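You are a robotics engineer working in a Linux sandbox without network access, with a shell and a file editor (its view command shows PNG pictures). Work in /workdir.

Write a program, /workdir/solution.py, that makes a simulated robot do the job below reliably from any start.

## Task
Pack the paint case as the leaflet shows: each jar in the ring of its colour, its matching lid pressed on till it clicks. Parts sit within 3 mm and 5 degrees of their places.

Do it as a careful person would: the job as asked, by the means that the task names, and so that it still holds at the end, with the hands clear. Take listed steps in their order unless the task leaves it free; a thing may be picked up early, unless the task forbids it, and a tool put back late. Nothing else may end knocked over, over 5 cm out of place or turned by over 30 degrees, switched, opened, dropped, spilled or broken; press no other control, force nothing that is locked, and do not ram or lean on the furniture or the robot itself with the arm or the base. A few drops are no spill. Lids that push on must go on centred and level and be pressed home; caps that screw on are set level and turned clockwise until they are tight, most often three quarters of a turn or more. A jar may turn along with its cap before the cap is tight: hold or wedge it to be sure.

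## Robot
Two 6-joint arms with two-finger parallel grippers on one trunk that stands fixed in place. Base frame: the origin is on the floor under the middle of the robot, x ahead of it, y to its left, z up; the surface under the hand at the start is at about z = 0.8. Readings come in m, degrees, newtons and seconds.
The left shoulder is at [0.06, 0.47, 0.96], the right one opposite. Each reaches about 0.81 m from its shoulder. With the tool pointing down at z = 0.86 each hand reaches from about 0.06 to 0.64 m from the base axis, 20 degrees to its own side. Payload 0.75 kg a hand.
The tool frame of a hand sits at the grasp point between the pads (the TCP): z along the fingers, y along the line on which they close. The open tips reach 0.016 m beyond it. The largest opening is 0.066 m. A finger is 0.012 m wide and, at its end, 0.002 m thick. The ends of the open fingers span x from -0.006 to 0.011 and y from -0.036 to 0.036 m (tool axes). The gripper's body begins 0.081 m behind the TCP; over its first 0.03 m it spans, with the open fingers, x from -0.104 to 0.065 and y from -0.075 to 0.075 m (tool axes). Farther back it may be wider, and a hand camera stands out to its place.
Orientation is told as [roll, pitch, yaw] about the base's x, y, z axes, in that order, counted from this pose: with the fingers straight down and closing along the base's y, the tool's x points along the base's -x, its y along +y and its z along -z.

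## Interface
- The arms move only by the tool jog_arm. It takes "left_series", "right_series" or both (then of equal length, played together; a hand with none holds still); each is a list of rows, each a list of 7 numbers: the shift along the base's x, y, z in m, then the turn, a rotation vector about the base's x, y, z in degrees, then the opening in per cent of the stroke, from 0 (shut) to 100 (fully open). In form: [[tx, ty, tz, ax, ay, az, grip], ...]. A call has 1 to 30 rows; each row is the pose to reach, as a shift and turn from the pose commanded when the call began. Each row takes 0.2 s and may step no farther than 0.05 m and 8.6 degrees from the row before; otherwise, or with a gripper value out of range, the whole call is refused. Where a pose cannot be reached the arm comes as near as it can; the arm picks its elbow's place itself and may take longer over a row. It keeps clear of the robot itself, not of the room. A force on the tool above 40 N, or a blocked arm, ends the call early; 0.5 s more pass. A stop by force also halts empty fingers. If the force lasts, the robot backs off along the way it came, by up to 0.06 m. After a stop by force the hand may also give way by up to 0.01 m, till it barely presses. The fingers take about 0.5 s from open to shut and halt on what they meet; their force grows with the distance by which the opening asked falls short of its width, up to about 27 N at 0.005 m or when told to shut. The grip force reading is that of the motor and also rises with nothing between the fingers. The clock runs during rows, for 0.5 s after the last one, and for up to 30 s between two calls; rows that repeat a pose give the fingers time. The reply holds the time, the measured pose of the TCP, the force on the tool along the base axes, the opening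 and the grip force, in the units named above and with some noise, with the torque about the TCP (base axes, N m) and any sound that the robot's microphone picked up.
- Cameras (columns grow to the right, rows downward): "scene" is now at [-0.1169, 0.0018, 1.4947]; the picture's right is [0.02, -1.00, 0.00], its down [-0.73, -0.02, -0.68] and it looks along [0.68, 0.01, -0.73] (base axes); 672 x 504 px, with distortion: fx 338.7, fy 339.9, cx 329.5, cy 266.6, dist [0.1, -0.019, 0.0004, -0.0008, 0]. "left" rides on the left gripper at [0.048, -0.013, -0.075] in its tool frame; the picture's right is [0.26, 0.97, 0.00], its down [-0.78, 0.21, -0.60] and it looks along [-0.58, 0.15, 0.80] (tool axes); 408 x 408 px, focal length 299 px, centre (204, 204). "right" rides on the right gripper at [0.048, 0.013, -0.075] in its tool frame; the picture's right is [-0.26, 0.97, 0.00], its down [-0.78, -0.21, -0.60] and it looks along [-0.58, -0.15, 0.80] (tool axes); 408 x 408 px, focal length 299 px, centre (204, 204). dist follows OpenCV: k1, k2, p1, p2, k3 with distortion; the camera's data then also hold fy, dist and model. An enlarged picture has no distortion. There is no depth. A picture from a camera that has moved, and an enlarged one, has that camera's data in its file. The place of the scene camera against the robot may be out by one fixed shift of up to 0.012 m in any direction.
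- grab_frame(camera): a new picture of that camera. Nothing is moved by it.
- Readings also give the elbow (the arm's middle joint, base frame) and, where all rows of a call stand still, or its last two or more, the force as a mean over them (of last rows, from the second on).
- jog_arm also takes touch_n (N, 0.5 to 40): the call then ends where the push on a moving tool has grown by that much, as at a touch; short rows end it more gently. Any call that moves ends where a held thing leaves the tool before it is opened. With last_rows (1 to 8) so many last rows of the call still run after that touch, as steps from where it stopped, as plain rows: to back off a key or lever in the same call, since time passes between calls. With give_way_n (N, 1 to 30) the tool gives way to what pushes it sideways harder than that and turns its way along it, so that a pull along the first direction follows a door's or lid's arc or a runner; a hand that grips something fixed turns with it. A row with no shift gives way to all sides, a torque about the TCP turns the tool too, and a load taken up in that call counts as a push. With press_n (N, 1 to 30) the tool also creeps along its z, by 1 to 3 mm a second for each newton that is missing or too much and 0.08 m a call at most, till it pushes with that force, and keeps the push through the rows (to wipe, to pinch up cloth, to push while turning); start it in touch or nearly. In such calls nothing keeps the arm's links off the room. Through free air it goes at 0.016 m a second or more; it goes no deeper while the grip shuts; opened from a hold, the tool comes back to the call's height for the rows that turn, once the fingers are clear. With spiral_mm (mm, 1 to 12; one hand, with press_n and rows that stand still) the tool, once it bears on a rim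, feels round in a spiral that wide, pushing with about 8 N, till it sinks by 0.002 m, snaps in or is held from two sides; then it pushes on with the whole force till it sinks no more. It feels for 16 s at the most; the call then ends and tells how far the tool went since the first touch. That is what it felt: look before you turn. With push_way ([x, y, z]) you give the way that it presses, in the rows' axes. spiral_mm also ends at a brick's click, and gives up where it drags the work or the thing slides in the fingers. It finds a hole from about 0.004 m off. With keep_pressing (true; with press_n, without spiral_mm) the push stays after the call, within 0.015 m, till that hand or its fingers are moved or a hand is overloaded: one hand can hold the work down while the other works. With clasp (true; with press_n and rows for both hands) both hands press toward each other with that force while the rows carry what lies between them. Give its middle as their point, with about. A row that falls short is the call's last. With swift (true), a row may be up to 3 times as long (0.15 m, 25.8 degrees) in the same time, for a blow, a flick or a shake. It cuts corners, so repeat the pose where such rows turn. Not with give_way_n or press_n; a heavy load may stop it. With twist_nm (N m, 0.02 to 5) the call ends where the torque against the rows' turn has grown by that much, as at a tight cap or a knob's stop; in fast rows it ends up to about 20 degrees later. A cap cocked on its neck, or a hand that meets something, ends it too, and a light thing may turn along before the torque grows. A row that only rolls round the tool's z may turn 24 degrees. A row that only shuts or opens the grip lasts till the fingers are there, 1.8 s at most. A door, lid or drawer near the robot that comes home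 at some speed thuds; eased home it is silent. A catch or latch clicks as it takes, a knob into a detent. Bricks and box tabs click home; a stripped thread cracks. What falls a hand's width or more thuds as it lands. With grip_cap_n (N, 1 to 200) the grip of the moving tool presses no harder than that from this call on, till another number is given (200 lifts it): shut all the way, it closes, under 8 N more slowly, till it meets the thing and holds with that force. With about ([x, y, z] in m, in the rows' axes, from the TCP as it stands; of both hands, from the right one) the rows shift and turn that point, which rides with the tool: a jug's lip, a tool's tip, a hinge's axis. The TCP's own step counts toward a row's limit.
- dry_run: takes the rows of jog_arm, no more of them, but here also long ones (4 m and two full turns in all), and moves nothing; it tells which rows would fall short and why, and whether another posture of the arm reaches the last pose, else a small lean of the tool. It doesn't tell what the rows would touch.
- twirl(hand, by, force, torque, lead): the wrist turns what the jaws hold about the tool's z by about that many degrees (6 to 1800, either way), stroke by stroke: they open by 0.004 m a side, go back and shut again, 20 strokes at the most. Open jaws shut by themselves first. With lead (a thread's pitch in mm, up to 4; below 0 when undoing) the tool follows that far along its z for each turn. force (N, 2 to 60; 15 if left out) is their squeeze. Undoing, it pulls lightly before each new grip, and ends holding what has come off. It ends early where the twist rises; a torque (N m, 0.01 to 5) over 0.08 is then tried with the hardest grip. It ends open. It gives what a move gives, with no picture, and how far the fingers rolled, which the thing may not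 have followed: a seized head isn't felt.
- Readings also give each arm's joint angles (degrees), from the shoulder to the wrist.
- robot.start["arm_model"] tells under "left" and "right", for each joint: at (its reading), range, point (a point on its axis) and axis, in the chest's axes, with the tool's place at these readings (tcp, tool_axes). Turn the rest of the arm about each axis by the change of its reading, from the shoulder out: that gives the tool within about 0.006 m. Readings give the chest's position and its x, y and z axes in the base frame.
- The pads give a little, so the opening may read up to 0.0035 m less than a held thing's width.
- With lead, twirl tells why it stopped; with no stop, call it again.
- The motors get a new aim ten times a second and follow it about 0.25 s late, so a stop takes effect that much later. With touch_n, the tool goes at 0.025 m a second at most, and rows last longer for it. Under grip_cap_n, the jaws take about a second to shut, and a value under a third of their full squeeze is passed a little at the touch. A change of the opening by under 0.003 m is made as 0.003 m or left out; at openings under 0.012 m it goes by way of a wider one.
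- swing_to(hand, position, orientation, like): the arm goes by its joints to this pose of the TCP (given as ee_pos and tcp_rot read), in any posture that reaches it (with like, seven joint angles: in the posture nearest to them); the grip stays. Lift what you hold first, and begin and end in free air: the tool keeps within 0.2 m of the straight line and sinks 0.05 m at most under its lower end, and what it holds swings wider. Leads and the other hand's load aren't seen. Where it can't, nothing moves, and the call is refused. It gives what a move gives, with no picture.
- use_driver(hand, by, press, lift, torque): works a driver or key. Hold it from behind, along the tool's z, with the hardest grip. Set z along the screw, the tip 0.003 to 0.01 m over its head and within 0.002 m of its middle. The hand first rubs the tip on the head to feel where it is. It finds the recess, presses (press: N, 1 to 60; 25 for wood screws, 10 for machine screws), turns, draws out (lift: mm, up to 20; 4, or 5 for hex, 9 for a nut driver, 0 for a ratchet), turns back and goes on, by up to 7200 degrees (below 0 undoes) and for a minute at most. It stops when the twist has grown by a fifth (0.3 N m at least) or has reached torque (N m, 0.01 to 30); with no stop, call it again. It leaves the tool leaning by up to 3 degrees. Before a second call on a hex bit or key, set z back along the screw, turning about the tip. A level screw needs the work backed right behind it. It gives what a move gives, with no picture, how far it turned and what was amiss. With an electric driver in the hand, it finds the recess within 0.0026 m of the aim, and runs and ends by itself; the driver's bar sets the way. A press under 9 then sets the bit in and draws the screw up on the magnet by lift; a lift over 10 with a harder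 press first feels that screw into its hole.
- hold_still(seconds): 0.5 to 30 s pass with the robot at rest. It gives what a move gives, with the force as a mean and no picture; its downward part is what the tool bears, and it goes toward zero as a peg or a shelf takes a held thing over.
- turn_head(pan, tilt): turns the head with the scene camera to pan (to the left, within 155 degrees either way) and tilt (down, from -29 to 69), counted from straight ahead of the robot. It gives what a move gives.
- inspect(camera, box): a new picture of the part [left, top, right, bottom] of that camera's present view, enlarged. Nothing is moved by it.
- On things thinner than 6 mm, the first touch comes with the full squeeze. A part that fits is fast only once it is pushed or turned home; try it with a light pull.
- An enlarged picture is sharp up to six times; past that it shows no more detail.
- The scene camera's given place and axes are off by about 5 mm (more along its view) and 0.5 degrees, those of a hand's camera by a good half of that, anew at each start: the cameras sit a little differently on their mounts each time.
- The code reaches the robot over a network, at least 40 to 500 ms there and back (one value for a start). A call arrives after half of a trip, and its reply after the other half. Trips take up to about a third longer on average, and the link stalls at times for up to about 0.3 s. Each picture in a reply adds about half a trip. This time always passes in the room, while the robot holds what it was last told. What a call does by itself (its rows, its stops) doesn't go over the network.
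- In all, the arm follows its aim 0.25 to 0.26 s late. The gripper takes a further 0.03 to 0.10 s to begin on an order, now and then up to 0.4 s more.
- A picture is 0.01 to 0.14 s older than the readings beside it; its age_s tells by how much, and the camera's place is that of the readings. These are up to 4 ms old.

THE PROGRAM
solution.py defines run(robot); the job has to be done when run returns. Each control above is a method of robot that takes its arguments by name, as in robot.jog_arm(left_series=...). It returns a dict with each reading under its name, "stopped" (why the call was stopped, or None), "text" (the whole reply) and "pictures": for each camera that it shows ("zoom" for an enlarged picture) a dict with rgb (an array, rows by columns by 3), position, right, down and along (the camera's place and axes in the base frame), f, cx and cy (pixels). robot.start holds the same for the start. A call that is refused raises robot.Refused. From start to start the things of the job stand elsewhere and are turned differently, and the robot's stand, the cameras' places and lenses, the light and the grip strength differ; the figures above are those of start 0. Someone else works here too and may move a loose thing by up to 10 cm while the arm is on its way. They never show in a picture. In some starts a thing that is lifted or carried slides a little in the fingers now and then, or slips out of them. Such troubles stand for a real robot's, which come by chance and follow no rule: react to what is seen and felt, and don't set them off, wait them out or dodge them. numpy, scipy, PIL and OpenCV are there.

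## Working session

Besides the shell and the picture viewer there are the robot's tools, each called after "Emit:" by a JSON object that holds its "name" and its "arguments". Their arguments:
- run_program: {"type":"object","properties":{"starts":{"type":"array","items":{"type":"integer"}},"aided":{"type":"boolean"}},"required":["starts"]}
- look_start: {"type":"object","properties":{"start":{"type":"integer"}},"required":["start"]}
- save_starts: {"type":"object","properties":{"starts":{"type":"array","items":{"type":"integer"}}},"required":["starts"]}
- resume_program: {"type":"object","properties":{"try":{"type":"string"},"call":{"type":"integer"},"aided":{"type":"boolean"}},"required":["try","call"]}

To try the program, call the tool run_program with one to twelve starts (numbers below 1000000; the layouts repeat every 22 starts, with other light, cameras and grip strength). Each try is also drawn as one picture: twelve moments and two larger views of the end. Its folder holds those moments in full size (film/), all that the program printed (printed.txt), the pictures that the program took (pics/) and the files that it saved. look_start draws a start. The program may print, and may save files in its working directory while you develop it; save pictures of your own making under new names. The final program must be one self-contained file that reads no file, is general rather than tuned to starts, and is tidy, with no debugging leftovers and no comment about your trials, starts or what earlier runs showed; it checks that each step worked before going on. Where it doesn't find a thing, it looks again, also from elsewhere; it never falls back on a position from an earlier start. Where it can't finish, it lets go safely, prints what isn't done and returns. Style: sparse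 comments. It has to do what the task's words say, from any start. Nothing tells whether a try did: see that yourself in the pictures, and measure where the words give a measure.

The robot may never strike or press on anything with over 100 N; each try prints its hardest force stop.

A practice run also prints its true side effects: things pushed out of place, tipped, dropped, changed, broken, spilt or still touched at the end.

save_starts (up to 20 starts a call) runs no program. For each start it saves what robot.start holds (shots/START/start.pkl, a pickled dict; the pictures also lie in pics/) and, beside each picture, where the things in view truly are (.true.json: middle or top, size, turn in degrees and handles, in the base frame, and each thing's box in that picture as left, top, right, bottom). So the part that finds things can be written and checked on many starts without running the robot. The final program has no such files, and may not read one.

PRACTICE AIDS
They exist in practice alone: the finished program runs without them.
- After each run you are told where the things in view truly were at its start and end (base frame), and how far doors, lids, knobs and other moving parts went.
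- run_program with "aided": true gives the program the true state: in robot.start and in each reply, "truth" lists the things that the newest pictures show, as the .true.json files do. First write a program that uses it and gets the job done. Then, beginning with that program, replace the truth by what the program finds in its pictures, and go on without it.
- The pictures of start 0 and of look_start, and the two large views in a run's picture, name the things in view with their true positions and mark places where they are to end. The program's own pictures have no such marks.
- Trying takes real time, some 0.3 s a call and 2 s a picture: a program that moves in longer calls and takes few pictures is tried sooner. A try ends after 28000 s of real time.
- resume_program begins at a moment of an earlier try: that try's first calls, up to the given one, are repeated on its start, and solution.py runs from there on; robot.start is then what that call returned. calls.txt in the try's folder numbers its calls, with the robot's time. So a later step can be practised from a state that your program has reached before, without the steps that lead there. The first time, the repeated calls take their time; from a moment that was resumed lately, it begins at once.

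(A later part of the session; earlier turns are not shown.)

```bash
cd /workdir; cat src/d_vision.py src/e_belief.py
```

```text
# ---------------------------------------------------------------- pictures

def camera_pose(shot):
    U, _, V = np.linalg.svd(np.array([shot['right'], shot['down'], shot['along']], float).T)
    return pose(U @ V, shot['position'])


def sample(image, uv):
    uv = (uv - .5).astype(np.float32)
    flat = uv.reshape(-1, 1, 2) if uv.ndim == 2 else uv
    out = cv2.remap(image, flat, None, cv2.INTER_LINEAR, borderMode=cv2.BORDER_REPLICATE)
    return out[:, 0] if uv.ndim == 2 else out


def slopes(image):
    """How the light changes to the right and downward."""
    light = np.sqrt(image + .03)
    return [cv2.Sobel(light, cv2.CV_32F, *way, scale=1 / 8) for way in ((1, 0), (0, 1))]


def edginess(rgb):
    """At half size, how much an image shows an edge across each of eight directions."""
    dx, dy = slopes(rgb)
    xx, xy, yy = ((a * b).sum(2) for a, b in ((dx, dx), (dx, dy), (dy, dy)))
    angles = np.arange(8, dtype=np.float32) * np.pi / 8
    across = (c * c * xx + 2 * c * s * xy + s * s * yy for c, s in zip(np.cos(angles), np.sin(angles)))
    return np.array([cv2.dilate(g / (g + .018 ** 2) * (xx + yy < 1.2 * g), None)[::2, ::2] for g in across])


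def developed(rgb, gain):
    """Balanced colours from 0 to about 1. Where warm colours are burnt out, the red that was lost is made good."""
    rgb = (rgb / 255).astype(np.float32)
    red, green, blue = np.moveaxis(rgb, -1, 0)
    red += .35 * np.maximum(green - blue, 0) * ramp(red, .94, .99) * ramp(green, .75, .95)
    return rgb * (gain + (gain.max() - gain) * ramp(rgb.min(2, keepdims=True), .85, .98)).astype(np.float32)


def stitch(shots, gain):
    """Joins pictures of one camera at one scale and one exposure; gives the whole, its focal length and centre."""
    f = float(np.median([s['f'] for s in shots]))
    boxes = np.array([(np.r_[0, 0, s['rgb'].shape[1::-1]] - 2 * [s['cx'], s['cy']]) * f / s['f'] for s in shots])
    corner = boxes[:, :2].min(0)
    size = tuple(round(v) for v in boxes[:, 2:].max(0) - corner)
    whole, filled, tile = np.zeros(size[::-1] + (3,), np.float32), np.zeros(size[::-1], bool), None
    middles = (boxes[:, :2] + boxes[:, 2:]) / 2 - corner
    for i in np.argsort(np.linalg.norm(middles - np.array(size) / 2, axis=1)):
        s, k = shots[i], f / shots[i]['f']
        M = np.c_[np.eye(2) * k, (.5 - np.array([s['cx'], s['cy']])) * k - corner - .5]
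        tile = cv2.warpAffine(developed(s['rgb'], gain), M, size, dst=tile)
        area = cv2.warpAffine(np.ones(s['rgb'].shape[:2], np.float32), M, size) > .999
        shared = area & filled
        if shared.sum() > 200:
            tile *= whole[shared].mean() / tile[shared].mean()
        np.copyto(whole, tile, where=(area & ~filled)[..., None])
        filled |= area
    return whole, f, -corner


class Picture:
    """An undistorted picture, made of one shot or more; arm is the arm that carries its camera, if any."""

    def __init__(self, shots, gain, arm=None):
        self.shots, self.arm = shots, arm
        rgb, self.f, self.centre = stitch(shots, gain)
        self.rgb = cv2.GaussianBlur(rgb, (0, 0), .8, dst=rgb)
        self.size = np.array(self.rgb.shape[1::-1])
        self.coarse = cv2.cvtColor(self.rgb[::2, ::2].copy(), cv2.COLOR_RGB2HSV)

    def project(self, X):
        return X[..., :2] / np.maximum(X[..., 2:], 1e-3) * self.f + self.centre

    def ray(self, uv):
        d = (np.asarray(uv) - self.centre) / self.f
        return unit(np.concatenate([d, np.ones(d.shape[:-1] + (1,))], -1))

    def holds(self, uv, margin=3):
        return ((uv > margin) & (uv < self.size - margin)).all(-1)

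    def colour(self, uv):
        ij = np.clip(uv.astype(int), 0, self.size - 1)
        rgb = self.rgb[ij[..., 1], ij[..., 0]]
        return cv2.cvtColor(rgb.reshape(1, -1, 3), cv2.COLOR_RGB2HSV).reshape(rgb.shape) if rgb.size else rgb

    def gradient(self, uv):
        """The slopes of the light at these pixels, as a mean over their first axis."""
        left, top = corner = np.clip(uv.min((0, 1, 2)).astype(int) - 3, 0, self.size - 3)
        right, bottom = np.maximum(uv.max((0, 1, 2)).astype(int) + 4, corner + 3)
        return [sum(sample(g, at - corner) for at in uv) / len(uv) for g in slopes(self.rgb[top:bottom, left:right])]

    def ridges(self):
        """Edginess against that of the surroundings. It is worked out in bands, to spare memory."""
        bands = [edginess(self.rgb[max(top - 2, 0):top + 66])[:, int(top > 0):][:, :32]
                 for top in range(0, self.size[1], 64)]
        return [cv2.GaussianBlur(m, (0, 0), 1.2) - cv2.GaussianBlur(m, (0, 0), 8) for m in map(np.vstack, zip(*bands))]

    def blend(self, uv):
        return cv2.cvtColor(sample(self.rgb, uv), cv2.COLOR_RGB2HSV)


class Sight:
    """A shape as one picture should show it. Poses are in the camera's frame."""

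    def __init__(self, pic, shape, up, screens=()):
        self.pic, self.shape, self.up, self.screens = pic, shape, up, screens

    def seen(self, T, P):
        X = carry(T, P)
        ok = (X[:, 2] > .02) & self.pic.holds(self.pic.project(X))
        ok[ok] = ~self.shape.hides(P[ok], inv(T)[:3, 3], .4 * MM)
        for shape, S, slack in self.screens:
            back = inv(S)
            ok[ok] = ~shape.hides(carry(back, X[ok]), back[:3, 3], slack)
        return ok

    def outline(self, T, most=500):
        """The edge samples in view, their pixels, and their outward normals in the picture."""
        E = self.shape.edges(inv(T)[:3, 3])
        E = E[self.seen(T, E[:, :3])]
        uv = self.pic.project(carry(T, E[:, :3]))
        along, inward = (self.pic.project(carry(T, E[:, :3] + E[:, k:k + 3] * 1e-4)) - uv for k in (3, 6))
        normal = unit(along[:, ::-1] * [1, -1])
        normal *= np.where((normal * inward).sum(1) > 0, -1, 1)[:, None]
        scale = np.linalg.norm(along, axis=1) * self.shape.pitch / 1e-4
        E[:, 11] *= np.minimum(scale / 2.5, 1)
        keep = slice(None) if len(E) <= most else np.linspace(0, len(E) - 1, most).astype(int)
        return E[keep], uv[keep], normal[keep]

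    def skin(self, T, most=600):
        S = self.shape.patches
        facing = (S[:, 3:6] * unit(inv(T)[:3, 3] - S[:, :3])).sum(1)
        keep = np.flatnonzero(facing > .15)[:most]
        S, facing = S[keep], facing[keep]
        ok = self.seen(T, S[:, :3])
        return self.pic.project(carry(T, S[ok, :3])), S[ok, 6].astype(int), S[ok, 7] * facing[ok]

    def jacobian(self, T, P, normal):
        X = carry(T, P)
        row = np.c_[normal, -(normal * X[:, :2]).sum(1) / X[:, 2]] * self.pic.f / X[:, 2:] @ T[:3, :3]
        return np.c_[row, np.cross(P, row)]

    def candidates(self, T, E, uv, normal, reach):
        """The likeliest edges along each normal: their offsets in pixels and their merit."""
        pic = self.pic
        t = np.arange(-np.ceil(reach) - 1, np.ceil(reach) + 1.1, .5)
        across, along = normal[:, None], normal[:, None, ::-1] * [1, -1]
        pts = uv[:, None] + across * t[:, None]
        dx, dy = pic.gradient(np.array([pts + along * k for k in (-1.2, 0, 1.2)]))
        slope = dx * across[..., :1] + dy * across[..., 1:]
        g = np.linalg.norm(slope, axis=2)
        askew = np.linalg.norm(dx * along[..., :1] + dy * along[..., 1:], axis=2)
        inside, outside = E[:, 9:10].astype(int), E[:, 10:11].astype(int)
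        within, beyond = pic.blend(pts - across * 1.8), pic.blend(pts + across * 1.8)
        fits = np.maximum(likeness(within, inside), likeness(pic.blend(pts - across * 3.5), inside) * .8)
        merit = g ** 2 / (g ** 2 + .012 ** 2) * ramp(askew / (g + 1e-6), .9, .35) * (.3 + .7 * fits)
        merit *= np.where(outside == OUTSIDE, 1 - .3 * likeness(beyond, inside), .3 + .7 * likeness(beyond, outside))
        # Of two faces of one paint, the one that looks upward is the brighter.
        step = (E[:, 12:15] @ T[:3, :3].T @ self.up)[:, None]
        merit *= np.where((inside == outside) & (abs(step) > .4) & (slope.sum(2) * step > 0), .15, 1)
        merit *= .5 + .5 * g / (cv2.dilate(g.astype(np.float32), np.ones((1, 13), np.uint8)) + 1e-6)
        a, b, c = g[:, :-2], g[:, 1:-1], g[:, 2:]
        merit = (merit * pic.holds(pts, 2))[:, 1:-1] * ((b > a) & (b >= c))
        where = t[1:-1] + .25 * (a - c) / np.minimum(a - 2 * b + c, -1e-9)
        best = np.argsort(-merit, axis=1)[:, :2 + int(reach / 4)]
        merit = np.take_along_axis(merit, best, 1)
        return np.take_along_axis(where, best, 1) * (merit > 0), merit

    def doubt(self, T, cov):
        """How many pixels the shape may lie from where it is expected."""
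        P = np.repeat(self.shape.cloud[::40], 2, 0)
        P = P[self.pic.holds(self.pic.project(carry(T, P)), -60) & (carry(T, P)[:, 2] > .02)]
        J = self.jacobian(T, P, np.tile(np.eye(2), (len(P) // 2, 1)))
        return np.sqrt(np.percentile(np.einsum('ni,ij,nj->n', J, cov, J), 80)) if len(P) else 0.0

    def hunt(self, T0, cov):
        """A rough twist of T0 that lays the shape on its colours."""
        rng, pic, S = np.random.default_rng(0), self.pic, self.shape.patches
        S = S[(S[:, 3:6] * unit(inv(T0)[:3, 3] - S[:, :3])).sum(1) > .2][:300]
        paints, index = np.unique(S[:, 6].astype(int), return_inverse=True)
        paint_maps = [m - np.sqrt(m.mean()) * .5 for m in (likeness(pic.coarse, paint) for paint in paints)]
        root, doubt = np.linalg.cholesky(cov).T, self.doubt(T0, cov)

        def cover(steps, maps):
            uv = pic.project(carry(T0, S[:, :3] + steps[:, None, :3] + np.cross(steps[:, None, 3:], S[:, :3])))
            ij = np.clip(uv.astype(int), 0, pic.size - 1) // 2
            return (maps[index, ij[..., 1], ij[..., 0]] * pic.holds(uv)) @ S[:, 7] / S[:, 7].sum()

        steps = rng.standard_normal((3000, 6)) @ root * 1.3
        for scale in (.4, .25, .15, .08, .04, 0):
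            blurred = np.array([cv2.GaussianBlur(m, (0, 0), .7 + doubt * scale / 3) for m in paint_maps])
            score = np.concatenate([cover(some, blurred) for some in np.split(steps, len(steps) // 200)])
            score -= .001 * ((steps @ np.linalg.inv(root)) ** 2).sum(1)
            best = steps[np.argsort(-score)[:20]]
            steps = np.repeat(best, 40, 0) + rng.standard_normal((800, 6)) @ root * scale
        return best[0]

    def fit(self, T0, cov, start=None, widest=22):
        """The twist of T0 that best lays the shape on the picture, its information, and the share confirmed."""
        prior = np.linalg.inv(cov)
        d = np.zeros(6) if start is None else start
        for stage in range(4):
            T = T0 @ twist(d)
            E, uv, normal = self.outline(T, 500 if stage else 260)
            if len(E) < 15:
                return d, np.zeros((6, 6)), 0.0
            J, weight = self.jacobian(T, E[:, :3], normal), E[:, 11]
            doubt = np.sqrt(np.percentile(np.einsum('ni,ij,nj->n', J, cov, J), 80))
            reach = np.clip(2.7 * doubt + 1, 3, widest) if stage == 0 else (4, 2.5, 2)[stage - 1]
            where, merit = self.candidates(T, E, uv, normal, reach)
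            trust = min(1, 24 / weight.sum())
            steps = np.zeros((1, 6))

            def votes(sigma):
                return merit * np.exp(-.5 * ((where - (steps @ J.T)[..., None]) / sigma) ** 2)

            def worth(sigma):
                return (np.log(votes(sigma).sum(2) + .08) @ weight * trust
                        - .5 * np.einsum('ki,ij,kj->k', d + steps, prior, d + steps))

            sigmas = (1.2, .8, .6) if stage == 1 else (.7, .5, .5)
            if stage == 0:
                rng = np.random.default_rng(0)
                steps = rng.standard_normal((int(60 + 25 * reach), 6)) @ np.linalg.cholesky(cov).T
                steps *= np.linspace(0, 1.4, len(steps))[:, None] ** .5
                wide = max(1.2, reach / 5)
                steps = steps[np.argsort(-worth(wide))[:14]]
                sigmas = np.geomspace(wide, 1, 7)
            for sigma in sigmas:
                v = votes(sigma)
                v /= v.sum(2, keepdims=True) + .08
                w = weight * trust / sigma ** 2
                info = np.einsum('kn,ni,nj->kij', v.sum(2) * w, J, J, optimize=True)
                steps = np.linalg.solve(info + prior, (((v * where).sum(2) * w) @ J - d @ prior)[..., None])[..., 0]
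            best = int(np.argmax(worth(sigmas[-1])))
            d = untwist(twist(d) @ twist(steps[best]))
        blur = np.hypot(.25, .12 * MM * self.pic.f / np.linalg.norm(T[:3, 3]))
        share = np.minimum(votes(.9)[0].sum(1) / .5, 1) @ weight / weight.sum()
        return d, info[0] * (.5 / blur) ** 2 * .6, float(share)

    def locate(self, T, cov, far=12):
        """Like fit; if the shape may be more than far pixels off, it is also sought by its colours."""
        doubt = self.doubt(T, cov)
        fits = [self.fit(T, cov)] + ([self.fit(T, cov, self.hunt(T, cov))] if doubt > far else [])
        if doubt > 3:
            fits = [self.fit(T, cov, d, widest=4) for d, _, _ in fits]
        return max(fits, key=lambda f: f[2] * self.painted(T @ twist(f[0])) ** .5)

    def spilt(self, T):
        """The share of the outline beyond which the shape's colour goes on."""
        E, uv, normal = self.outline(T)
        outer = (E[:, 10] == OUTSIDE) & (E[:, 9] != PAINT['any'])
        return likeness(self.pic.colour(uv + 6 * normal), E[:, 9].astype(int)) @ outer / (outer.sum() + 1e-9)

    def reversed(self, T):
        """How much a vessel seems to lie end for end: a mouth has shade in it, and a bottom is evenly lit."""
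        facing = unit(inv(T)[:3, 3] - self.shape.middle)[2]
        disc = np.mgrid[-1:1:15j, -1:1:15j].reshape(2, -1).T
        disc = disc[np.hypot(*disc.T) <= 1] * self.shape.hi[0] * .72
        uv = self.pic.project(carry(T, np.c_[disc, np.full(len(disc), self.shape.hi[2] * (facing > 0))]))
        dark, bright = np.percentile(self.pic.colour(uv)[:, 2], [8, 92])
        even = ramp(dark / (bright + 1e-6), .55, .8)
        return ramp(abs(facing), .1, .3) * (even if facing > 0 else 1 - even)

    def painted(self, T):
        """The share of the skin in view that has its colour."""
        uv, paint, weight = self.skin(T)
        return float(likeness(self.pic.colour(uv), paint) @ weight / (weight.sum() + 1e-9))


# ---------------------------------------------------------------- what is believed

class Belief:
    """One Kalman filter over the errors of the cameras, the arms and the things, six numbers each."""
    SIZE = 6 * 32

    def __init__(self):
        self.P = np.zeros((self.SIZE, self.SIZE))
        self.parts = []

    def origin(self):
        return np.eye(4), np.zeros((6, self.SIZE))

    def relate(self, eye, body):
        """The pose of one frame in another, and how its twist depends on the errors."""
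        H = adjoint(inv(body[0])) @ (body[1] - eye[1])
        return inv(eye[0]) @ body[0], H, H @ self.P @ H.T + 1e-12 * np.eye(6)

    def learn(self, H, S, d, info, floor):
        blur = np.linalg.inv(np.eye(6) + info @ floor)
        prior = np.linalg.inv(S)
        after = np.linalg.inv(prior + blur @ info)
        K = self.P @ H.T @ prior
        change = K @ after @ blur @ (prior + info) @ d
        self.P -= K @ (S - after) @ K.T
        self.P = (self.P + self.P.T) / 2
        for part in self.parts:
            part.value = part.value @ twist(change[part.span])


class Part:
    """An uncertain pose within a belief. A frame is a pose with its Jacobian."""

    def __init__(self, belief, value, cov):
        self.belief, self.span = belief, slice(6 * len(belief.parts), 6 * len(belief.parts) + 6)
        belief.parts.append(self)
        self.value = None
        self.reset(value, cov)

    def fade(self, keep, cov):
        P = self.belief.P
        P[self.span] *= keep
        P[:, self.span] *= keep
        P[self.span, self.span] += cov

    def reset(self, value, cov):
        self.value = value
        self.fade(0, cov)

    def loosen(self, shift, turn):
        self.fade(1, spread(shift, turn))

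    def after(self, frame):
        T, J = frame[0] @ self.value, frame[1].copy()
        J[:, self.span] += adjoint(T)
        return T, J


class Thing(Part):
    """A loose thing. Its pose is kept relative to its holder: a hand, the case, or nothing."""

    def __init__(self, belief, name, shape, turns=0, grips=()):
        super().__init__(belief, None, np.zeros((6, 6)))
        self.name, self.shape, self.grips, self.turns = name, shape, grips, turns
        self.kind = name.split()[-1] if ' ' in name else 'tool' if grips else name
        self.value, self.holder, self.known = np.eye(4), None, False
        self.checked, self.handled, self.fast = False, False, False
        self.last, self.hints, self.refuted, self.shunned = None, [], [], []

    def frame(self):
        return self.after(self.holder.frame() if self.holder else self.belief.origin())

    @property
    def pose(self):
        return (self.holder.pose if self.holder else np.eye(4)) @ self.value

    @property
    def upright(self):
        return tilt(self.pose) < (15 if self.kind == 'divider' else 6) * DEG

    def put(self, T, cov, holder=None):
        self.holder, self.known = holder, True
        self.reset(inv(holder.pose) @ T if holder else T, cov)

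    def forget(self, refuted=False):
        self.last, self.hints, self.holder, self.known = self.pose[:2, 3], [], None, False
        if refuted:
            self.refuted.append(self.last)
```

```bash
cd /workdir; cat src/f_arm.py src/g_find.py src/h_plan.py
```

```text
# ---------------------------------------------------------------- arms

DOWN = np.diag([-1.0, 1.0, -1.0])
RANGES = np.array([(-175, 175), (-104, 70), (2, 178), (-175, 175), (-105, 126), (-175, 175)]) * DEG
UPPER, FORE, WRIST = np.hypot(.06, .3), .3, .1997
CROOK = np.arctan2(.06, .3)
STRETCH = .597
OPEN = .066
STIFFNESS = np.array([43, 265, 227, 22, 37, 10])
FLEX = spread(.4 * MM, .2 * DEG)


def pointing(yaw, lean=0.0):
    return rz(yaw) @ ry(-lean) @ DOWN


def chain(side, q):
    """The frames of the six joints and the tool's."""
    steps = ((rz(side * q[0]), (.06, -.47 * side, .96)), (ry(q[1]), (0, 0, 0)), (ry(q[2]), (.06, 0, .3)),
             (rz(side * q[3]), (0, 0, FORE)), (ry(q[4]), (0, 0, 0)), (rz(side * q[5]), (0, 0, 0)),
             (None, (0, 0, WRIST)))
    return list(itertools.accumulate((pose(*step) for step in steps), np.matmul))


def solve(side, T):
    """Joint angles for tool poses, elbow up and wrist bent down, and the span from shoulder to wrist."""
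    R = T[..., :3, :3]
    x, y, h = np.moveaxis(T[..., :3, 3] - WRIST * R[..., 2] - (.06, -.47 * side, .96), -1, 0)
    waist, span = np.arctan2(y, x), np.sqrt(x ** 2 + y ** 2 + h ** 2)
    reach = np.minimum(span, STRETCH + .006)
    bend = np.arccos(np.clip((reach ** 2 - UPPER ** 2 - FORE ** 2) / (2 * UPPER * FORE), -1, 1))
    upper = np.arccos(np.clip(h / reach, -1, 1)) - np.arctan2(FORE * np.sin(bend), UPPER + FORE * np.cos(bend))
    cw, sw, cp, sp = np.cos(waist), np.sin(waist), np.cos(upper + bend), np.sin(upper + bend)
    back = np.stack([cw * cp, sw * cp, -sp, -sw, cw, 0 * cw, cw * sp, sw * sp, cp], -1).reshape(R.shape)
    M = back @ R
    return np.stack([side * waist, upper - CROOK, bend + CROOK, side * np.arctan2(M[..., 1, 2], M[..., 0, 2]),
                     np.arccos(np.clip(M[..., 2, 2], -1, 1)), side * np.arctan2(M[..., 2, 1], -M[..., 2, 0])], -1), span


class Arm:
    """One arm. Joint angles are as read; poses are where the tool is believed truly to be."""

    def __init__(self, robot, name, belief):
        self.robot, self.name, self.belief = robot, name, belief
        self.side = -1 if name == 'left' else 1
        self.base = Part(belief, np.eye(4), spread(1 * MM, .1 * DEG))
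        self.errors = Part(belief, np.eye(4), spread(1.5 * DEG, 1.5 * DEG))
        self.flex = Part(belief, np.eye(4), FLEX)
        self.q, self.width, self.grip = None, OPEN, OPEN
        self.load, self.hold, self.clicked = None, None, False
        self.read(robot.start)
        mount = inv(chain(self.side, self.q)[-1]) @ camera_pose(robot.start['pictures'][name])
        self.mount = Part(belief, mount, spread(np.array([2, 2, 4]) * MM, .3 * DEG))
        self.band = np.array([.07, .75, .35, .15, .14, .05]) * DEG
        self.slack, self.aim = np.zeros(6), self.q

    def read(self, reply):
        roll, pitch, yaw = np.array(reply[self.name + '_tcp_rot']) * DEG
        self.width = reply[self.name + '_width']
        self.clicked |= any(sound in reply.get('text', '') for sound in ('snap', 'click'))
        self.note(pose(rz(yaw) @ ry(pitch) @ rx(roll) @ DOWN, reply[self.name + '_ee_pos']))

    def note(self, reading):
        q = solve(self.side, reading)[0]
        if self.q is not None:
            moved = np.linalg.norm(q - self.q) / DEG
            keep = np.exp(-moved / 40)
            self.flex.value = twist(untwist(self.flex.value) * keep)
            self.flex.fade(keep, FLEX * (1 - keep ** 2))
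            self.errors.loosen(.008 * DEG * moved ** .5, .008 * DEG * moved ** .5)
        self.q = q

    def links(self, q):
        return [self.base.value @ F for F in chain(self.side, q + untwist(self.errors.value))]

    def at(self, q):
        return self.links(q)[-1] @ self.flex.value

    @property
    def pose(self):
        return self.at(self.q)

    def frame(self):
        *joints, T = self.links(self.q)
        J = self.base.after(self.belief.origin())[1]
        axes = np.array([F[:3, 1] if i in (1, 2, 4) else F[:3, 2] * self.side for i, F in enumerate(joints)])
        J[:, self.errors.span] = np.c_[np.cross([F[:3, 3] for F in joints], axes), axes].T
        return self.flex.after((T, J))

    def solve(self, T):
        q, span = solve(self.side, inv(self.base.value) @ T @ inv(self.flex.value))
        return q - untwist(self.errors.value), span

    def line(self, A, B, step):
        n = int(np.ceil(max(gap(A, B)[0] / step, gap(A, B)[1] / (200 * step), 1)))
        return list(self.solve(np.array([between(A, B, (k + 1) / n) for k in range(n)]))[0])

    def jog(self, aims):
        """Commands joint angles, a row each; returns the reply of the last call made."""
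        reply = None
        for first in range(0, len(aims), 30):
            start, rows = chain(self.side, self.aim)[-1], []
            for q in aims[first:first + 30]:
                T = chain(self.side, q)[-1]
                rows.append(np.r_[T[:3, 3] - start[:3, 3], rotvec(T[:3, :3] @ start[:3, :3].T) / DEG,
                                  np.clip(100 * self.grip / OPEN, 0, 100)].tolist())
            reply = self.robot.jog_arm(**{self.name + '_series': rows})
            self.aim = q
            self.read(reply)
            if reply['stopped']:
                self.anchor(0 * self.slack)
                break
        return reply

    def anchor(self, slack):
        self.slack, self.aim = slack, self.q + slack

    def follow(self, path, free=True):
        """Leads the joints along a path, each ahead by its friction. In free air, a miss is put down to the aim."""
        aims, last, before = [], self.aim - self.slack, self.aim
        gain = .6 + .4 * ramp(np.linalg.norm(path[-1] - last), 0, 20 * DEG)
        for q in path:
            self.slack = np.clip(self.slack + 8 * (q - last), -self.band, self.band)
            shift, turn = gap(*(chain(self.side, a)[-1] for a in (before, q + self.slack)))
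            n = int(np.ceil(max(shift / .042, turn / (7.5 * DEG), 1)))
            aims += [before + (q + self.slack - before) * (k + 1) / n for k in range(n)]
            last, before = q, aims[-1]
        reply = self.jog(aims)
        if reply['stopped']:
            raise Trouble(f'the {self.name} arm was stopped: {reply["stopped"]}')
        if free:
            self.aim = self.aim + gain * (self.q + self.slack - self.aim)

    def straight(self, T, step=10 * MM, free=True):
        self.follow(self.line(self.at(self.aim - self.slack), T, step), free)

    def run_up(self, T, way, length):
        """A path to a pose along a way, which draws back first so that each joint arrives from a known side."""
        start = shifted(T, -way * length)
        first, q = self.solve(start)[0], self.solve(T)[0]
        sign = np.where(q - first + [0, .1 * DEG, 0, 0, 0, 0] < 0, -1, 1)
        back = first - sign * np.array([.3, .25, .3, .6, .6, .6]) * DEG
        return [back, back, first] + self.line(start, T, max(2.5 * MM, length / 6))

    def give(self, force):
        """How far the joints' aims must lead for the tool to press straight down with this force."""
        J = self.frame()[1][:, self.errors.span]
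        torque = -force * (J[:3] + np.cross(J[3:].T, carry(self.pose, PINCH)).T)[2]
        return torque / STIFFNESS + np.clip(4 * torque / STIFFNESS, -self.band, self.band)

    def squeeze(self, width):
        self.grip = np.clip(width, 0, OPEN)
        self.jog([self.aim] * 2)

    def screens(self, own):
        """The shapes by which the arm hides things, from its own camera or from another."""
        links, T = self.links(self.q), self.pose
        bones = [pose(aligning(UP, unit(links[i + 1][:3, 3] - links[i][:3, 3])), links[i][:3, 3]) for i in (1, 2)]
        return [(finger_shape(self.width), T, -.8 * MM)] + (
            [] if own else [(HAND_SHAPE, T, -3 * MM)] + [(LINK_SHAPE, B, 0) for B in bones])


# ---------------------------------------------------------------- finding things

def find_rings(pic, eye):
    """The pose of the case that best puts its six rings on rings of their colours."""
    step = 3 * MM
    x, y = np.meshgrid(np.arange(.15, .8, step), np.arange(-.6, .6, step), indexing='ij')
    hsv = pic.colour(pic.project(carry(inv(eye), np.stack([x, y, 0 * x + TABLE + INSERT * MM], -1))))
    ring = abs(np.hypot(*np.mgrid[-10:11, -10:11]) * step - 22 * MM) < 3 * MM
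    kernel = ring / ring.sum() - ~ring / (~ring).sum()
    maps = {c: cv2.filter2D(likeness(hsv, PAINT[c]), -1, kernel) for c in RINGS}
    found = []
    for yaw in np.arange(0, 360, 2) * DEG:
        total = sum(np.roll(maps[c], -np.rint(rz(yaw)[:2, :2] @ at * MM / step).astype(int), (0, 1))
                    for c, at in RINGS.items())
        found.append((total.max(), yaw, total.argmax()))
    _, yaw, k = max(found)
    return pose(rz(yaw), (x.flat[k], y.flat[k], TABLE))


def postures(thing, yaw):
    """The ways in which a thing may rest, the upright ones first."""
    step = 8 * MM / thing.shape.radius
    if not thing.grips:
        return [rz(yaw + a) for a in ([0] if thing.shape.round else np.arange(-3, 4) * step)], []
    turns = np.arange(0, 2 * np.pi / thing.turns, step) if thing.turns else [0]
    fallen = [(20, 6), (52, 8), (90, 12)][:{'divider': 0, 'lid': 2}.get(thing.kind, 3)]
    return [rz(a) for a in turns], [rz(2 * np.pi * k / n) @ rx(lean * DEG) @ rz(a) for lean, n in fallen
                                    for k in range(n) for a in (turns if lean < 45 else [0])]


def resting(shape, R, xy, ground):
    """The pose of a shape turned by R, with its middle over xy and its lowest point on the ground."""
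    return pose(R, np.r_[xy - (R @ shape.middle)[:2], ground - (shape.cloud @ R[2]).min()])


class Search:
    """Slides templates of a shape over a picture, in which what is accounted for counts little."""

    def __init__(self, pic, eye, shape, taken, stray, ground):
        self.pic, self.eye, self.shape, self.stray, self.ground = pic, eye, shape, stray, ground
        paints = [cv2.GaussianBlur(likeness(pic.coarse, p), (0, 0), 1) for p in shape.paints]
        self.maps = np.array(paints + pic.ridges)
        self.maps[:len(paints), taken > 0], self.maps[len(paints):, taken > 0] = .28, .15
        self.sight = Sight(pic, shape, eye[2, :3])

    def seeds(self, places):
        """The places around which there is enough of the shape's paint."""
        skin = self.shape.patches[self.shape.patches[:, 5] > -.5]
        paint = self.maps[np.bincount(np.searchsorted(self.shape.paints, skin[:, 6]), skin[:, 7]).argmax()]
        paint = cv2.dilate(cv2.GaussianBlur(paint, (0, 0), 5), np.ones((51, 51), np.uint8))
        X = carry(inv(self.eye), np.c_[places, np.full(len(places), TABLE + self.shape.middle[2])])
        uv = self.pic.project(X)
        return places[self.pic.holds(uv) & (X[:, 2] > .05) & (sample(paint, uv / 2) > .3)]

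    def match(self, R, xy, reach):
        """The best score of a posture within reach of a place, and its pose."""
        pic, shape = self.pic, self.shape
        T = inv(self.eye) @ resting(shape, R, xy, self.ground(xy))
        E, edge, normal = self.sight.outline(T, 90)
        skin, paint, weight = self.sight.skin(T, 70)
        if len(E) < 20 or len(skin) < 10:
            return 0.0, self.eye @ T
        outer = (E[:, 10] == OUTSIDE) * E[:, 11] * np.isin(E[:, 9], shape.paints)
        way = np.rint(np.arctan2(normal[:, 1], normal[:, 0]) * 8 / np.pi).astype(int) % 8
        layer = np.r_[np.searchsorted(shape.paints, np.r_[paint, E[:, 9] * (outer > 0)]), len(shape.paints) + way]
        weight = np.r_[weight / weight.sum(), -.5 * outer / (outer.sum() + 1e-9), 2.5 * E[:, 11] / E[:, 11].sum()]
        centre = carry(T, shape.middle)
        n = int(reach * pic.f / centre[2] / 4) + 1
        steps = np.arange(-n, n + 1) * 2
        j, i = (np.clip(np.rint(v / 2).astype(int)[:, None] + steps, 0, size - 1)
                for v, size in zip(np.r_[skin, edge + normal * 6, edge].T, self.maps.shape[:0:-1]))
        score = np.tensordot(weight, self.maps[layer[:, None, None], i[:, :, None], j[:, None]], 1)
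        row, column = np.unravel_index(score.argmax(), score.shape)
        ray = self.eye[:3, :3] @ pic.ray(pic.project(centre) + 2 * steps[[column, row]])
        way = self.eye[:3, :3] @ centre
        B = shifted(self.eye @ T, ray * way[2] / ray[2] - way)
        return float(score.max()) - 3 * self.stray(B), B

    def candidates(self, places, upright, fallen):
        def best(Rs, xy, reach):
            return max((self.match(R, xy, reach) for R in Rs), key=lambda m: m[0])

        spots, rough = [], [best(upright + fallen[-12::3], xy, 44 * MM) for xy in self.seeds(places)]
        for _, T in sorted(rough, key=lambda m: -m[0]):
            xy = carry(T, self.shape.middle)[:2]
            if len(spots) < 5 and all(np.linalg.norm(xy - other) > 20 * MM for other in spots):
                spots.append(xy)
        spots += [xy + (dx, 0) for xy in spots[:1] for dx in (-.033, .033)]
        groups = [upright] + [list(g) for _, g in itertools.groupby(fallen, lambda R: round(R[2, 2], 2))]
        found = sorted((best(Rs, xy, 18 * MM) for xy in spots for Rs in groups), key=lambda m: -m[0])
        return [T for score, T in found[:7] if score > found[0][0] - .8]


# ---------------------------------------------------------------- planning

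NEVER, BLOCKED, CROWDED, RELAY = 1e3, 70, 6, 3
TAKE, LET_GO = 6 * MM, 4 * MM
LEANS = np.array([0] + [sign * a for a in (8, 16, 24, 32, 40, 48, 56, 70, 80, 90, 100, 112) for sign in (1, -1)]) * DEG


class Terrain:
    """The heights of what stands on the table, widened by three margins."""
    CELL, LAYER, CORNER, CELLS = 2 * MM, 15 * MM, np.array([0, -.9]), np.array([480, 900])

    def __init__(self, clouds):
        z = np.zeros(self.CELLS, np.float32)
        for X in clouds:
            np.maximum.at(z, self.cell(X), X[:, 2])
        self.tight, self.wide, self.far = (
            cv2.dilate(z, cv2.getStructuringElement(cv2.MORPH_ELLIPSE if n > 3 else cv2.MORPH_RECT, (n, n)))
            for n in (3, 9, 25))

    def cell(self, X):
        ij = ((X[..., :2] - self.CORNER) / self.CELL).astype(int)
        return tuple(np.moveaxis(np.clip(ij, 0, self.CELLS - 1), -1, 0))

    def depth(self):
        """For each layer of height, how far sideways a cell lies inside what stands there."""
        return np.array([cv2.distanceTransform((self.wide > TABLE + k * self.LAYER).astype(np.uint8), cv2.DIST_L2, 3)
                         for k in range(8)]) * self.CELL

    def shortfall(self, X):
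        """How much higher these points would have to be to clear all that stands near them."""
        return (np.maximum(self.far[self.cell(X)], TABLE + .03) - X[..., 2]).max()

    def cost(self, T, width, ground):
        """How badly the gripper crowds things at these poses."""
        P = hand_points(width)
        X = P @ T[:, :3, :3].transpose(0, 2, 1) + T[:, None, :3, 3]
        cell, z, body = self.cell(X), X[..., 2], P[:, 2] < -.065
        hard = np.where(body, self.wide[cell] + 3 * MM, self.tight[cell]) - z
        layer = np.clip((z - TABLE) / self.LAYER, 0, 7).astype(int)
        hard = np.minimum(hard, self.depth[(layer, *cell)] - 5 * MM * ~body)
        soft = np.where(body, self.far[cell] + 12 * MM, self.wide[cell] + 2 * MM) - z
        low = (ground + np.where(body, 12 * MM, 1 * MM) - z).max(1)
        return (ramp(soft.max(1), 0, 10 * MM) * 1.5 + ramp(low, -1.5 * MM, 0) * .3 + (low > 0) * NEVER
                + (hard.max(1) > 0) * (CROWDED + 1000 * hard.max(1)))


def strain(arm, T):
    """How awkward these tool poses are for an arm."""
    q, span = arm.solve(T)
    inside = ((q > RANGES[:, 0] + 5 * DEG) & (q < RANGES[:, 1] - 5 * DEG)).all(-1)
    ok = inside & (span < STRETCH - .002) & (span > .22) & (q[..., 4] > 10 * DEG) & (abs(q[..., 3]) < 130 * DEG)
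    lean = np.arccos(np.clip(-T[..., 2, 2], -1, 1))
    return (NEVER * ~ok + 1.5 * ramp(span, .545, STRETCH) ** 2 + 2 * ramp(q[..., 4], 35 * DEG, 10 * DEG) ** 2
            + .3 * (q[..., 5] / np.pi) ** 2 + (q[..., 5] / np.pi) ** 8 + .4 * (lean / (30 * DEG)) ** 2)


def backed(T, distance):
    return shifted(T, -T[..., :3, 2] * distance)


def spins(thing):
    n = thing.turns or 36
    return np.array([pose(rz(2 * np.pi * k / n)) for k in range(n)])


def levelled(thing, B):
    """A round thing's pose, turned about its axis so that its y lies level."""
    return B if thing.turns or tilt(B) < DEG else B @ pose(rz(heading(B[2])))


def ground_under(thing, B):
    """How high the wood beside a resting thing may be: one that leans does so on a board's edge."""
    return carry(B, thing.shape.cloud)[:, 2].min() + (BOARD - MM if tilt(B) > 7 * DEG else 0)


class Grasp:
    """A way to hold a thing, but for a turn about the thing's axis."""

    def __init__(self, along, height, width, penalty, lean):
        R = pointing(0, lean)
        self.tool = pose(R, np.array([along, 0, height]) * MM - R @ PINCH)
        self.width = width * MM
        self.cost = penalty + .3 * min(abs(lean) / (30 * DEG), 2) ** 2


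def ease(arm, T, opening, terrain, ground):
    """The cost of bringing the gripper to each of these poses."""
    cost = np.maximum(strain(arm, T), strain(arm, raised(backed(T, 25 * MM), 20 * MM)) - .5) + 3 * T[..., 2, 1] ** 2
    ok = cost < NEVER
    if ok.any():
        cost[ok] += terrain.cost(T[ok], min(opening, OPEN), ground)
    return cost


def reluctance(thing, T):
    """The cost of turning the tool in a way that has gone wrong with this thing before."""
    return sum(1.2 * ramp((T[..., :3, :3] * S[:3, :3]).sum((-2, -1)), 2.2, 3) for S in thing.shunned[-3:])


def rate(arm, thing, B, margin, terrain):
    """The cost of each grasp, in each of its spins, of a thing that rests at B; and the tool's poses."""
    tools = levelled(thing, B) @ spins(thing) @ np.array([g.tool for g in thing.grips])[:, None]
    widths, costs = np.array([g.width for g in thing.grips]), np.zeros(tools.shape[:2])
    for width in set(widths):
        costs[widths == width] = ease(arm, tools[widths == width], width + 2 * margin, terrain, ground_under(thing, B))
    return costs + reluctance(thing, tools), tools


class Route:
    """The cheapest way for a thing to the first of some stops; at the others it may be set down and taken anew."""

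    def __init__(self, arms, thing, stops, terrain):
        self.arms, self.thing, self.stops, self.terrain = arms, thing, stops, terrain
        self.own = np.array([g.cost for g in thing.grips])
        rates = np.array([[rate(arm, thing, B, LET_GO, terrain)[0].min(1) for arm in arms] for B, _ in stops])
        tolls = np.array([toll for _, toll in stops])
        self.resting = np.where(np.arange(len(stops)) == 0, 0, np.inf)
        for _ in range(4):
            self.held = (rates + self.resting[:, None, None]).min(0)
            self.resting[1:] = (tolls + (rates + self.own + self.held).min((1, 2)))[1:]

    def start(self):
        """The cost of the whole way from where the thing rests, the arm that takes it and the grasp's number."""
        total = self.own + self.held + [rate(arm, self.thing, self.thing.pose, TAKE, self.terrain)[0].min(1)
                                        for arm in self.arms]
        a, g = np.unravel_index(total.argmin(), total.shape)
        return total.min(), self.arms[a], g

    def next_stop(self, arm):
        """For the thing as it is held: the cost of the rest of the way, the stop's number and the spin."""
        thing = self.thing
        opening, total = arm.width + 2 * LET_GO, np.zeros((len(self.stops), len(spins(thing))))
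        for k, (B, _) in enumerate(self.stops):
            T = B @ spins(thing) @ inv(thing.value)
            total[k] = (self.resting[k] + reluctance(thing, T)
                        + ease(arm, T, opening, self.terrain, ground_under(thing, B) - 1.5 * MM))
        stop, spin = np.unravel_index(total.argmin(), total.shape)
        return total.min(), stop, spins(thing)[spin]
```

```bash
cd /workdir; cat src/i_cell.py
```

```text
# ---------------------------------------------------------------- looking and moving

def grasps(*rows):
    return [Grasp(*row, lean) for row in rows for lean in LEANS]


def rest_doubt(T, shift):
    """How well the pose of a thing is known that has been seen resting, upright or not."""
    lean = (1.5 if tilt(T) < 5 * DEG else 9) * DEG
    A = adjoint(pose(T[:3, :3].T))
    return A @ spread([shift, shift, 4 * MM], [lean, lean, 5 * DEG]) @ A.T


class Cell:
    """The robot and what it knows of the table."""

    def __init__(self, robot):
        self.robot, self.belief = robot, Belief()
        self.arms = [Arm(robot, name, self.belief) for name in ('left', 'right')]
        self.head = Part(self.belief, np.eye(4), spread(8 * MM, .4 * DEG))
        self.gains = {camera: np.ones(3) for camera in [None] + self.arms}
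        self.overview, self.map, self.things = None, None, {}
        self.case = self.add('case', case_shape())
        self.add('mill', mill_shape())
        self.add('rack', rack_shape())
        self.add('muller', muller_shape(), 0, grasps((0, 59, 28.4, 0)))
        self.add('bottle', bottle_shape(), 0, grasps((0, 76, 21.6, 0), (0, 40, 42.6, 1)))
        self.add('soap', soap_shape(), 4, grasps((0, 48, 42, 0), (0, 32, 42, .5)))
        self.add('cup', cup_shape(), 0, grasps((0, 48, 45.6, 0), (0, 32, 45, .5)))
        for name, length, paint in (('dark divider', 141, 'walnut'), ('pale divider', 125, 'birch')):
            self.add(name, divider_shape(length, paint, paint == 'birch'), 2,
                     grasps((37.5 - length / 2, 28, 6, 0), (-18, 28, 6, .4), (25, 28, 6, .8)))
        colours = sorted(RINGS, key=lambda c: c in ('white', 'black'))
        for colour in colours:
            self.add(colour + ' jar', jar_shape(colour), 0, grasps((0, 27, 36, 0), (0, 31, 36, .3), (0, 13, 36, .6)))
        for colour in colours:
            self.add(colour + ' lid', lid_shape(colour), 0, grasps((0, 6.5, 38, 0), (0, 8, 38, .2), (0, 9.5, 38, .6)))

    def add(self, name, *details):
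        self.things[name] = Thing(self.belief, name, *details)
        return self.things[name]

    def other(self, arm):
        return self.arms[arm is self.arms[0]]

    def known(self, but=None):
        return [t for t in self.things.values() if t.known and t is not but]

    def terrain(self, *but):
        standing = [t for t in self.things.values() if t.holder not in self.arms and t not in but]
        return Terrain([carry(B, t.shape.cloud) for t in standing for B in ([t.pose] if t.known else t.hints[:1])])

    def eye(self, pic):
        return pic.arm.mount.after(pic.arm.frame()) if pic.arm else self.head.after(self.belief.origin())

    def picture(self, shots, arm=None):
        return Picture(shots, self.gains[arm], arm)

    def balance(self, pic):
        """Sets a camera's colour balance by the case's grey insert."""
        T = inv(self.eye(pic)[0]) @ self.case.pose
        uv, paint, _ = self.sight(pic, self.case, T).skin(T, 9999)
        if (paint == PAINT['grey']).sum() > 40:
            self.gains[pic.arm] *= GREY / np.median(sample(pic.rgb, uv[paint == PAINT['grey']]), 0)

    def hand_picture(self, arm):
        arm.flex.loosen(.2 * MM, .03 * DEG)
        return self.picture([self.robot.grab_frame(camera=arm.name)['pictures'][arm.name]], arm)

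    def pixel(self, X):
        """Where points lie in the scene camera's whole, distorted picture."""
        view, X = self.overview, carry(inv(self.head.value), np.atleast_2d(X))
        K = np.array([[view['f'], 0, view['cx']], [0, view.get('fy', view['f']), view['cy']], [0, 0, 1]])
        return cv2.projectPoints(X, np.zeros(3), np.zeros(3), K, np.array(view.get('dist', [0.0] * 5)))[0][:, 0]

    def zoom(self, uv):
        size = np.array(self.overview['rgb'].shape[1::-1])
        half = size / 2 * np.clip((np.ptp(uv, axis=0) / size).max(), 1 / 6, 1)
        middle = np.clip((uv.min(0) + uv.max(0)) / 2, half, size - half)
        return self.robot.inspect(camera='scene', box=np.r_[middle - half, middle + half].tolist())['pictures']['zoom']

    def scene_picture(self, point, reach):
        around = reach * np.array([[.7, 0, 0], [-.7, 0, 0], [0, 1, 0], [0, -1, 0]])
        return self.picture([self.zoom(self.pixel(point + around))])

    def hands(self, pic):
        return [screen for arm in self.arms for screen in arm.screens(arm is pic.arm)]

    def sight(self, pic, thing, T):
        back = inv(self.eye(pic)[0])
        screens = [(shape, back @ S, slack) for shape, S, slack in self.hands(pic)]
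        centre = carry(T, thing.shape.middle)
        for other in self.known(thing):
            S = back @ other.pose
            X = carry(S, other.shape.middle)
            aside = np.linalg.norm(X - centre * np.clip(X @ centre / (centre @ centre), 0, 1))
            if aside < thing.shape.radius + other.shape.radius:
                near = other is self.case or other.holder is thing or thing.holder is other.holder is self.case
                screens.append((other.shape, S, .3 * MM if near else -.7 * MM))
        return Sight(pic, thing.shape, back[:3, 2], screens)

    def observe(self, pic, *things):
        """Refines things in a picture. For each: True if it is there, False if not, None if it is out of sight."""
        verdicts = []
        for thing in things:
            T, H, S = self.belief.relate(self.eye(pic), thing.frame())
            sight = self.sight(pic, thing, T)
            edges = sight.outline(T)[0]
            if len(edges) < 22 or edges[:, 11].sum() < 8:
                verdicts.append(None)
                continue
            d, info, share = sight.locate(T, S)
            odd = d @ np.linalg.solve(S, d) > 20
            covered = thing.holder is self.case and any(arm.load for arm in self.arms)
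            if (share < .68 or odd) and not covered:
                slip = self.slip(thing)
                wide = sight.locate(T, S + slip)
                if wide[2] > share + (-.03 if odd else .12) and sight.painted(T @ twist(wide[0])) > .3:
                    thing.fade(1, slip)
                    S, (d, info, share) = S + slip, wide
            familiar = (thing.checked or thing is self.case) and d @ np.linalg.solve(S, d) < 5
            there = share > (.5 if familiar else .7) or share > .3 and sight.painted(T @ twist(d)) > .28
            if there:
                blur, depth = .12 * MM / thing.shape.radius, np.r_[inv(T)[:3, 3], 0, 0, 0]
                self.belief.learn(H, S, d, info, spread(.12 * MM, blur) + 3 * blur ** 2 * np.outer(depth, depth))
            trace(self, pic, thing, sight, T, d, S, share, there)
            verdicts.append(there)
        return verdicts

    def slip(self, thing):
        """How far a thing may have been shifted unnoticed and still be recognised."""
        if thing.holder in self.arms:
            A = adjoint(inv(thing.value) @ pose(None, PINCH))
            return A @ spread(np.array([3, .5, 4]) * MM, np.array([2, 9, 2]) * DEG) @ A.T
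        if thing.kind == 'divider' and thing.upright:
            return spread(4 * MM, np.array([.5, 1.5, 6]) * DEG)
        return spread(4 * MM, 6 * DEG) if thing.grips else spread([5 * MM, 5 * MM, 0], [0, 0, 1.5 * DEG])

    def taken(self, pic, but):
        """At half size, the parts of a picture that show known things."""
        mask, back = np.zeros(pic.coarse.shape[:2], np.float32), inv(self.eye(pic)[0])
        for other in self.known(but):
            X = carry(back @ other.pose, other.shape.cloud)
            if other.grips and X[:, 2].min() > .02:
                cv2.fillConvexPoly(mask, cv2.convexHull((pic.project(X) / 2).astype(np.int32)), 1)
        return mask

    def search(self, pic, thing):
        """Looks for a thing all over a picture. What a hand's camera finds is checked in the view from above."""
        case, stray = self.case.pose, self.straying(thing)
        near, far = (-.14, .15) if thing.last is None else (-.21, .22)
        u, v = np.mgrid[-.63:.64:.07, near:far if thing.grips else .3:.07].reshape(2, -1)
        search = Search(pic, self.eye(pic)[0], thing.shape, self.taken(pic, thing), stray, self.ground)
        poses = search.candidates(carry(case, np.c_[u, v, 0 * u])[:, :2], *postures(thing, heading(case[:, 0])))
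        found, poses, middle = [], poses + thing.hints, pose(None, thing.shape.middle)
        poses += [B @ middle @ pose(rx(np.pi)) @ inv(middle) for B in poses if thing.shape.round and tilt(B) > 75 * DEG]
        for B in poses:
            merit, _, B = self.judge(pic, thing, B)
            if pic.arm and merit > .2:
                second, weight, _ = self.judge(self.map, thing, B)
                merit = (merit + second) / (1 + weight)
            found.append((merit - .03 * tilt(B) ** .5 - .3 * self.clashes(thing, B) - stray(B), B))
        found.sort(key=lambda f: -f[0])
        trace_search(self, thing, found, pic)
        if not pic.arm:
            thing.hints = [B for merit, B in found[:4] if merit > .2]
        for merit, B in found[:1]:
            if merit > (.42 if thing.grips else .25):
                thing.put(B, rest_doubt(B, 3 * MM), self.case if self.in_case(B[:2, 3]) else None)
                if not self.observe(pic, thing)[0]:
                    thing.holder, thing.known = None, False
                elif pic.arm:
                    self.observe(self.map, thing)
                thing.checked = bool(pic.arm)
        return thing.known

    def judge(self, pic, thing, B):
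        """The merit of a pose for a thing in a picture, the most that its view allows, and that pose refined."""
        eye, shape = self.eye(pic)[0], thing.shape
        T = inv(eye) @ B
        sight = self.sight(pic, thing, T)
        if len(sight.outline(T)[0]) < 22:
            return 0, 0, B
        d, _, share = sight.locate(T, rest_doubt(B, 3 * MM if pic.arm else 2 * MM), np.inf)
        T = T @ twist(d)
        shown = len(sight.outline(T, 9999)[0]) / max(len(Sight(pic, shape, UP).outline(T, 9999)[0]), 1)
        most = pic.holds(pic.project(carry(T, shape.cloud))).mean() ** .5 * shown ** .35
        merit = most * share * sight.painted(T) ** .5 * (1 - .5 * shape.round * sight.spilt(T))
        if thing.name == 'cup' and tilt(eye @ T) > 40 * DEG:
            merit *= 1 - .4 * sight.reversed(T)
        return merit, most, eye @ T

    def in_case(self, xy):
        return (abs(carry(inv(self.case.pose), np.r_[xy, TABLE])[:2]) < self.case.shape.hi[:2]).all()

    def ground(self, xy):
        if not self.in_case(xy):
            return TABLE + BOARD / 2
        return TABLE + (INSERT if carry(inv(self.case.pose), np.r_[xy, TABLE])[0] < 28 * MM else FLOOR) * MM

    def straying(self, thing):
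        """How unlikely a place is for a thing: it is expected where it was, or else near its like."""
        like = [t.pose[:2, 3] for t in self.known(thing) if t.kind == thing.kind and not t.holder]
        near = [thing.last] if thing.last is not None else like if thing.grips else []
        reach = .06 if thing.kind == 'divider' else .15

        def stray(B):
            xy = B[:2, 3]
            away = min((ramp(np.linalg.norm(xy - other), reach, 3 * reach) for other in near), default=0)
            away += ramp(np.linalg.norm(xy - self.case.pose[:2, 3]), .58, .72)
            refuted = sum(np.linalg.norm(xy - other) < 15 * MM for other in thing.refuted)
            return .2 * away + .08 * min(refuted, 2) + self.in_case(xy) * (.08 if thing.handled else .3)
        return stray

    def clashes(self, thing, B):
        X = carry(B, thing.shape.middle)
        return any((abs(carry(inv(t.pose), X) - t.shape.middle) < (t.shape.hi - t.shape.lo) / 2 - 3 * MM).all()
                   for t in self.known(thing) if t is not self.case)

    def survey(self):
        """Takes the whole table in one sharp picture, the map."""
        for arm in self.arms:
            self.park(arm)
        width = self.overview['rgb'].shape[1]
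        far, near = self.pixel([(.78, 0, TABLE + .05), (.2, 0, TABLE)])[:, 1]
        us, vs = np.linspace(18, width - 18, 5), np.linspace(far, near, 3)
        self.draw_map([self.zoom(np.array([[us[i] - 4, vs[k] - 4], [us[i + 1] + 4, vs[k + 1] + 4]]))
                       for i in range(4) for k in range(2)])

    def draw_map(self, shots):
        self.map = None  # two maps at once would take too much memory
        self.map = self.picture(shots)

    def find_case(self):
        self.case.loosen([1 * MM, 1 * MM, 0], [0, 0, .3 * DEG])
        if not (self.case.known and self.observe(self.map, self.case)[0]):
            rough = find_rings(self.map, self.eye(self.map)[0])
            self.case.put(rough, spread([8 * MM, 8 * MM, .3 * MM], [.001, .001, .03]))
            self.case.known = bool(self.observe(self.map, self.case)[0])
        return self.case.known

    def take_stock(self, anew=True):
        """Checks the known things in the map and looks for the others."""
        if anew:
            self.survey()
        if not self.find_case():
            raise Trouble('the case is not to be seen')
        for thing in self.known(self.case):
            if not thing.holder and self.observe(self.map, thing)[0] is False:
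                thing.forget()
        for thing in 2 * list(self.things.values()):
            if not thing.known:
                self.search(self.map, thing)

    def calibrate(self, pic):
        """Finds where a hand's camera sits from the open fingers in its picture."""
        arm = pic.arm
        T, H, S = self.belief.relate(self.eye(pic), arm.frame())
        sight = Sight(pic, finger_shape(arm.width), self.eye(pic)[0][2, :3])
        d, info, share = sight.locate(T, S, np.inf)
        if share > .4:
            self.belief.learn(H, S, d, info, spread(.3 * MM, .1 * DEG))

    def travel(self, arm, T):
        """Takes the hand over everything to a pose."""
        A, terrain = arm.pose, self.terrain()
        P = hand_points(max(arm.width, arm.grip))
        if arm.load:
            P = np.vstack([P, carry(arm.load.value, arm.load.shape.cloud[::3])])
        for rise in np.arange(0, .2, .015):
            z = min(A[2, 3], T[2, 3]) + rise
            A2, T2 = raised(A, max(z - A[2, 3], 0)), raised(T, max(z - T[2, 3], 0))
            qa, qb = arm.solve(A2)[0], arm.solve(T2)[0]
            n = int(np.ceil(max(gap(A2, T2)[0] / .028, abs(qb - qa).max() / (6 * DEG)))) + 2
            s = np.arange(1, n + 1) / n
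            across = [qa + (qb - qa) * k for k in s - .1 * np.sin(2 * np.pi * s)]
            X = np.array([carry(arm.at(q), P) for q in [qa] + across])
            if terrain.shortfall(X) < -14 * MM:
                break
        up = arm.line(A, A2, .02) if A2[2, 3] > A[2, 3] else []
        down = arm.line(T2, T, .015) if T2[2, 3] > T[2, 3] else []
        arm.follow(up + across + down)

    def hover(self, arm, T):
        """Takes the empty hand to a pose, or as far above it as is safe."""
        short = self.terrain().shortfall(carry(T, hand_points(arm.grip)))
        self.travel(arm, raised(T, max(short + 10 * MM, 0)))

    def view(self, arm, point, yaw):
        """A picture of a point by a hand's camera, if possible with the hand turned to yaw."""
        yaws = np.arange(-180, 180, 15) * DEG
        sight = carry(arm.mount.value, UP * .27)
        turns = [pointing(a, lean * DEG) for lean in (0, 12, 24) for a in yaws]
        T = np.array([pose(R, point - R @ sight) for R in turns])
        self.hover(arm, T[np.argmin(strain(arm, T) + np.tile(wrap(yaws - yaw) ** 2, 3))])
        return self.hand_picture(arm)

    def roughness(self, xy, radius):
        """How little a spot looked like bare, level wood in the last picture of the table, from 0 to 1."""
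        offsets = np.mgrid[-1:1:21j, -1:1:21j].reshape(2, -1).T
        P = xy + offsets[np.hypot(*offsets.T) <= 1] * radius
        uv = self.map.project(carry(inv(self.head.value), np.c_[P, np.full(len(P), TABLE + BOARD / 2)]))
        hsv = self.map.colour(uv)
        dark, bright = np.percentile(hsv[:, 2], [3, 97])
        return max(ramp(dark / (bright + 1e-6), .82, .62), ramp(likeness(hsv, PAINT['wood']).mean(), .9, .7))

    def park(self, arm):
        home = pose(pointing(0), (.3, -.5 * arm.side, 1.12))
        if gap(arm.pose, home)[0] > .05:
            self.travel(arm, home)
```

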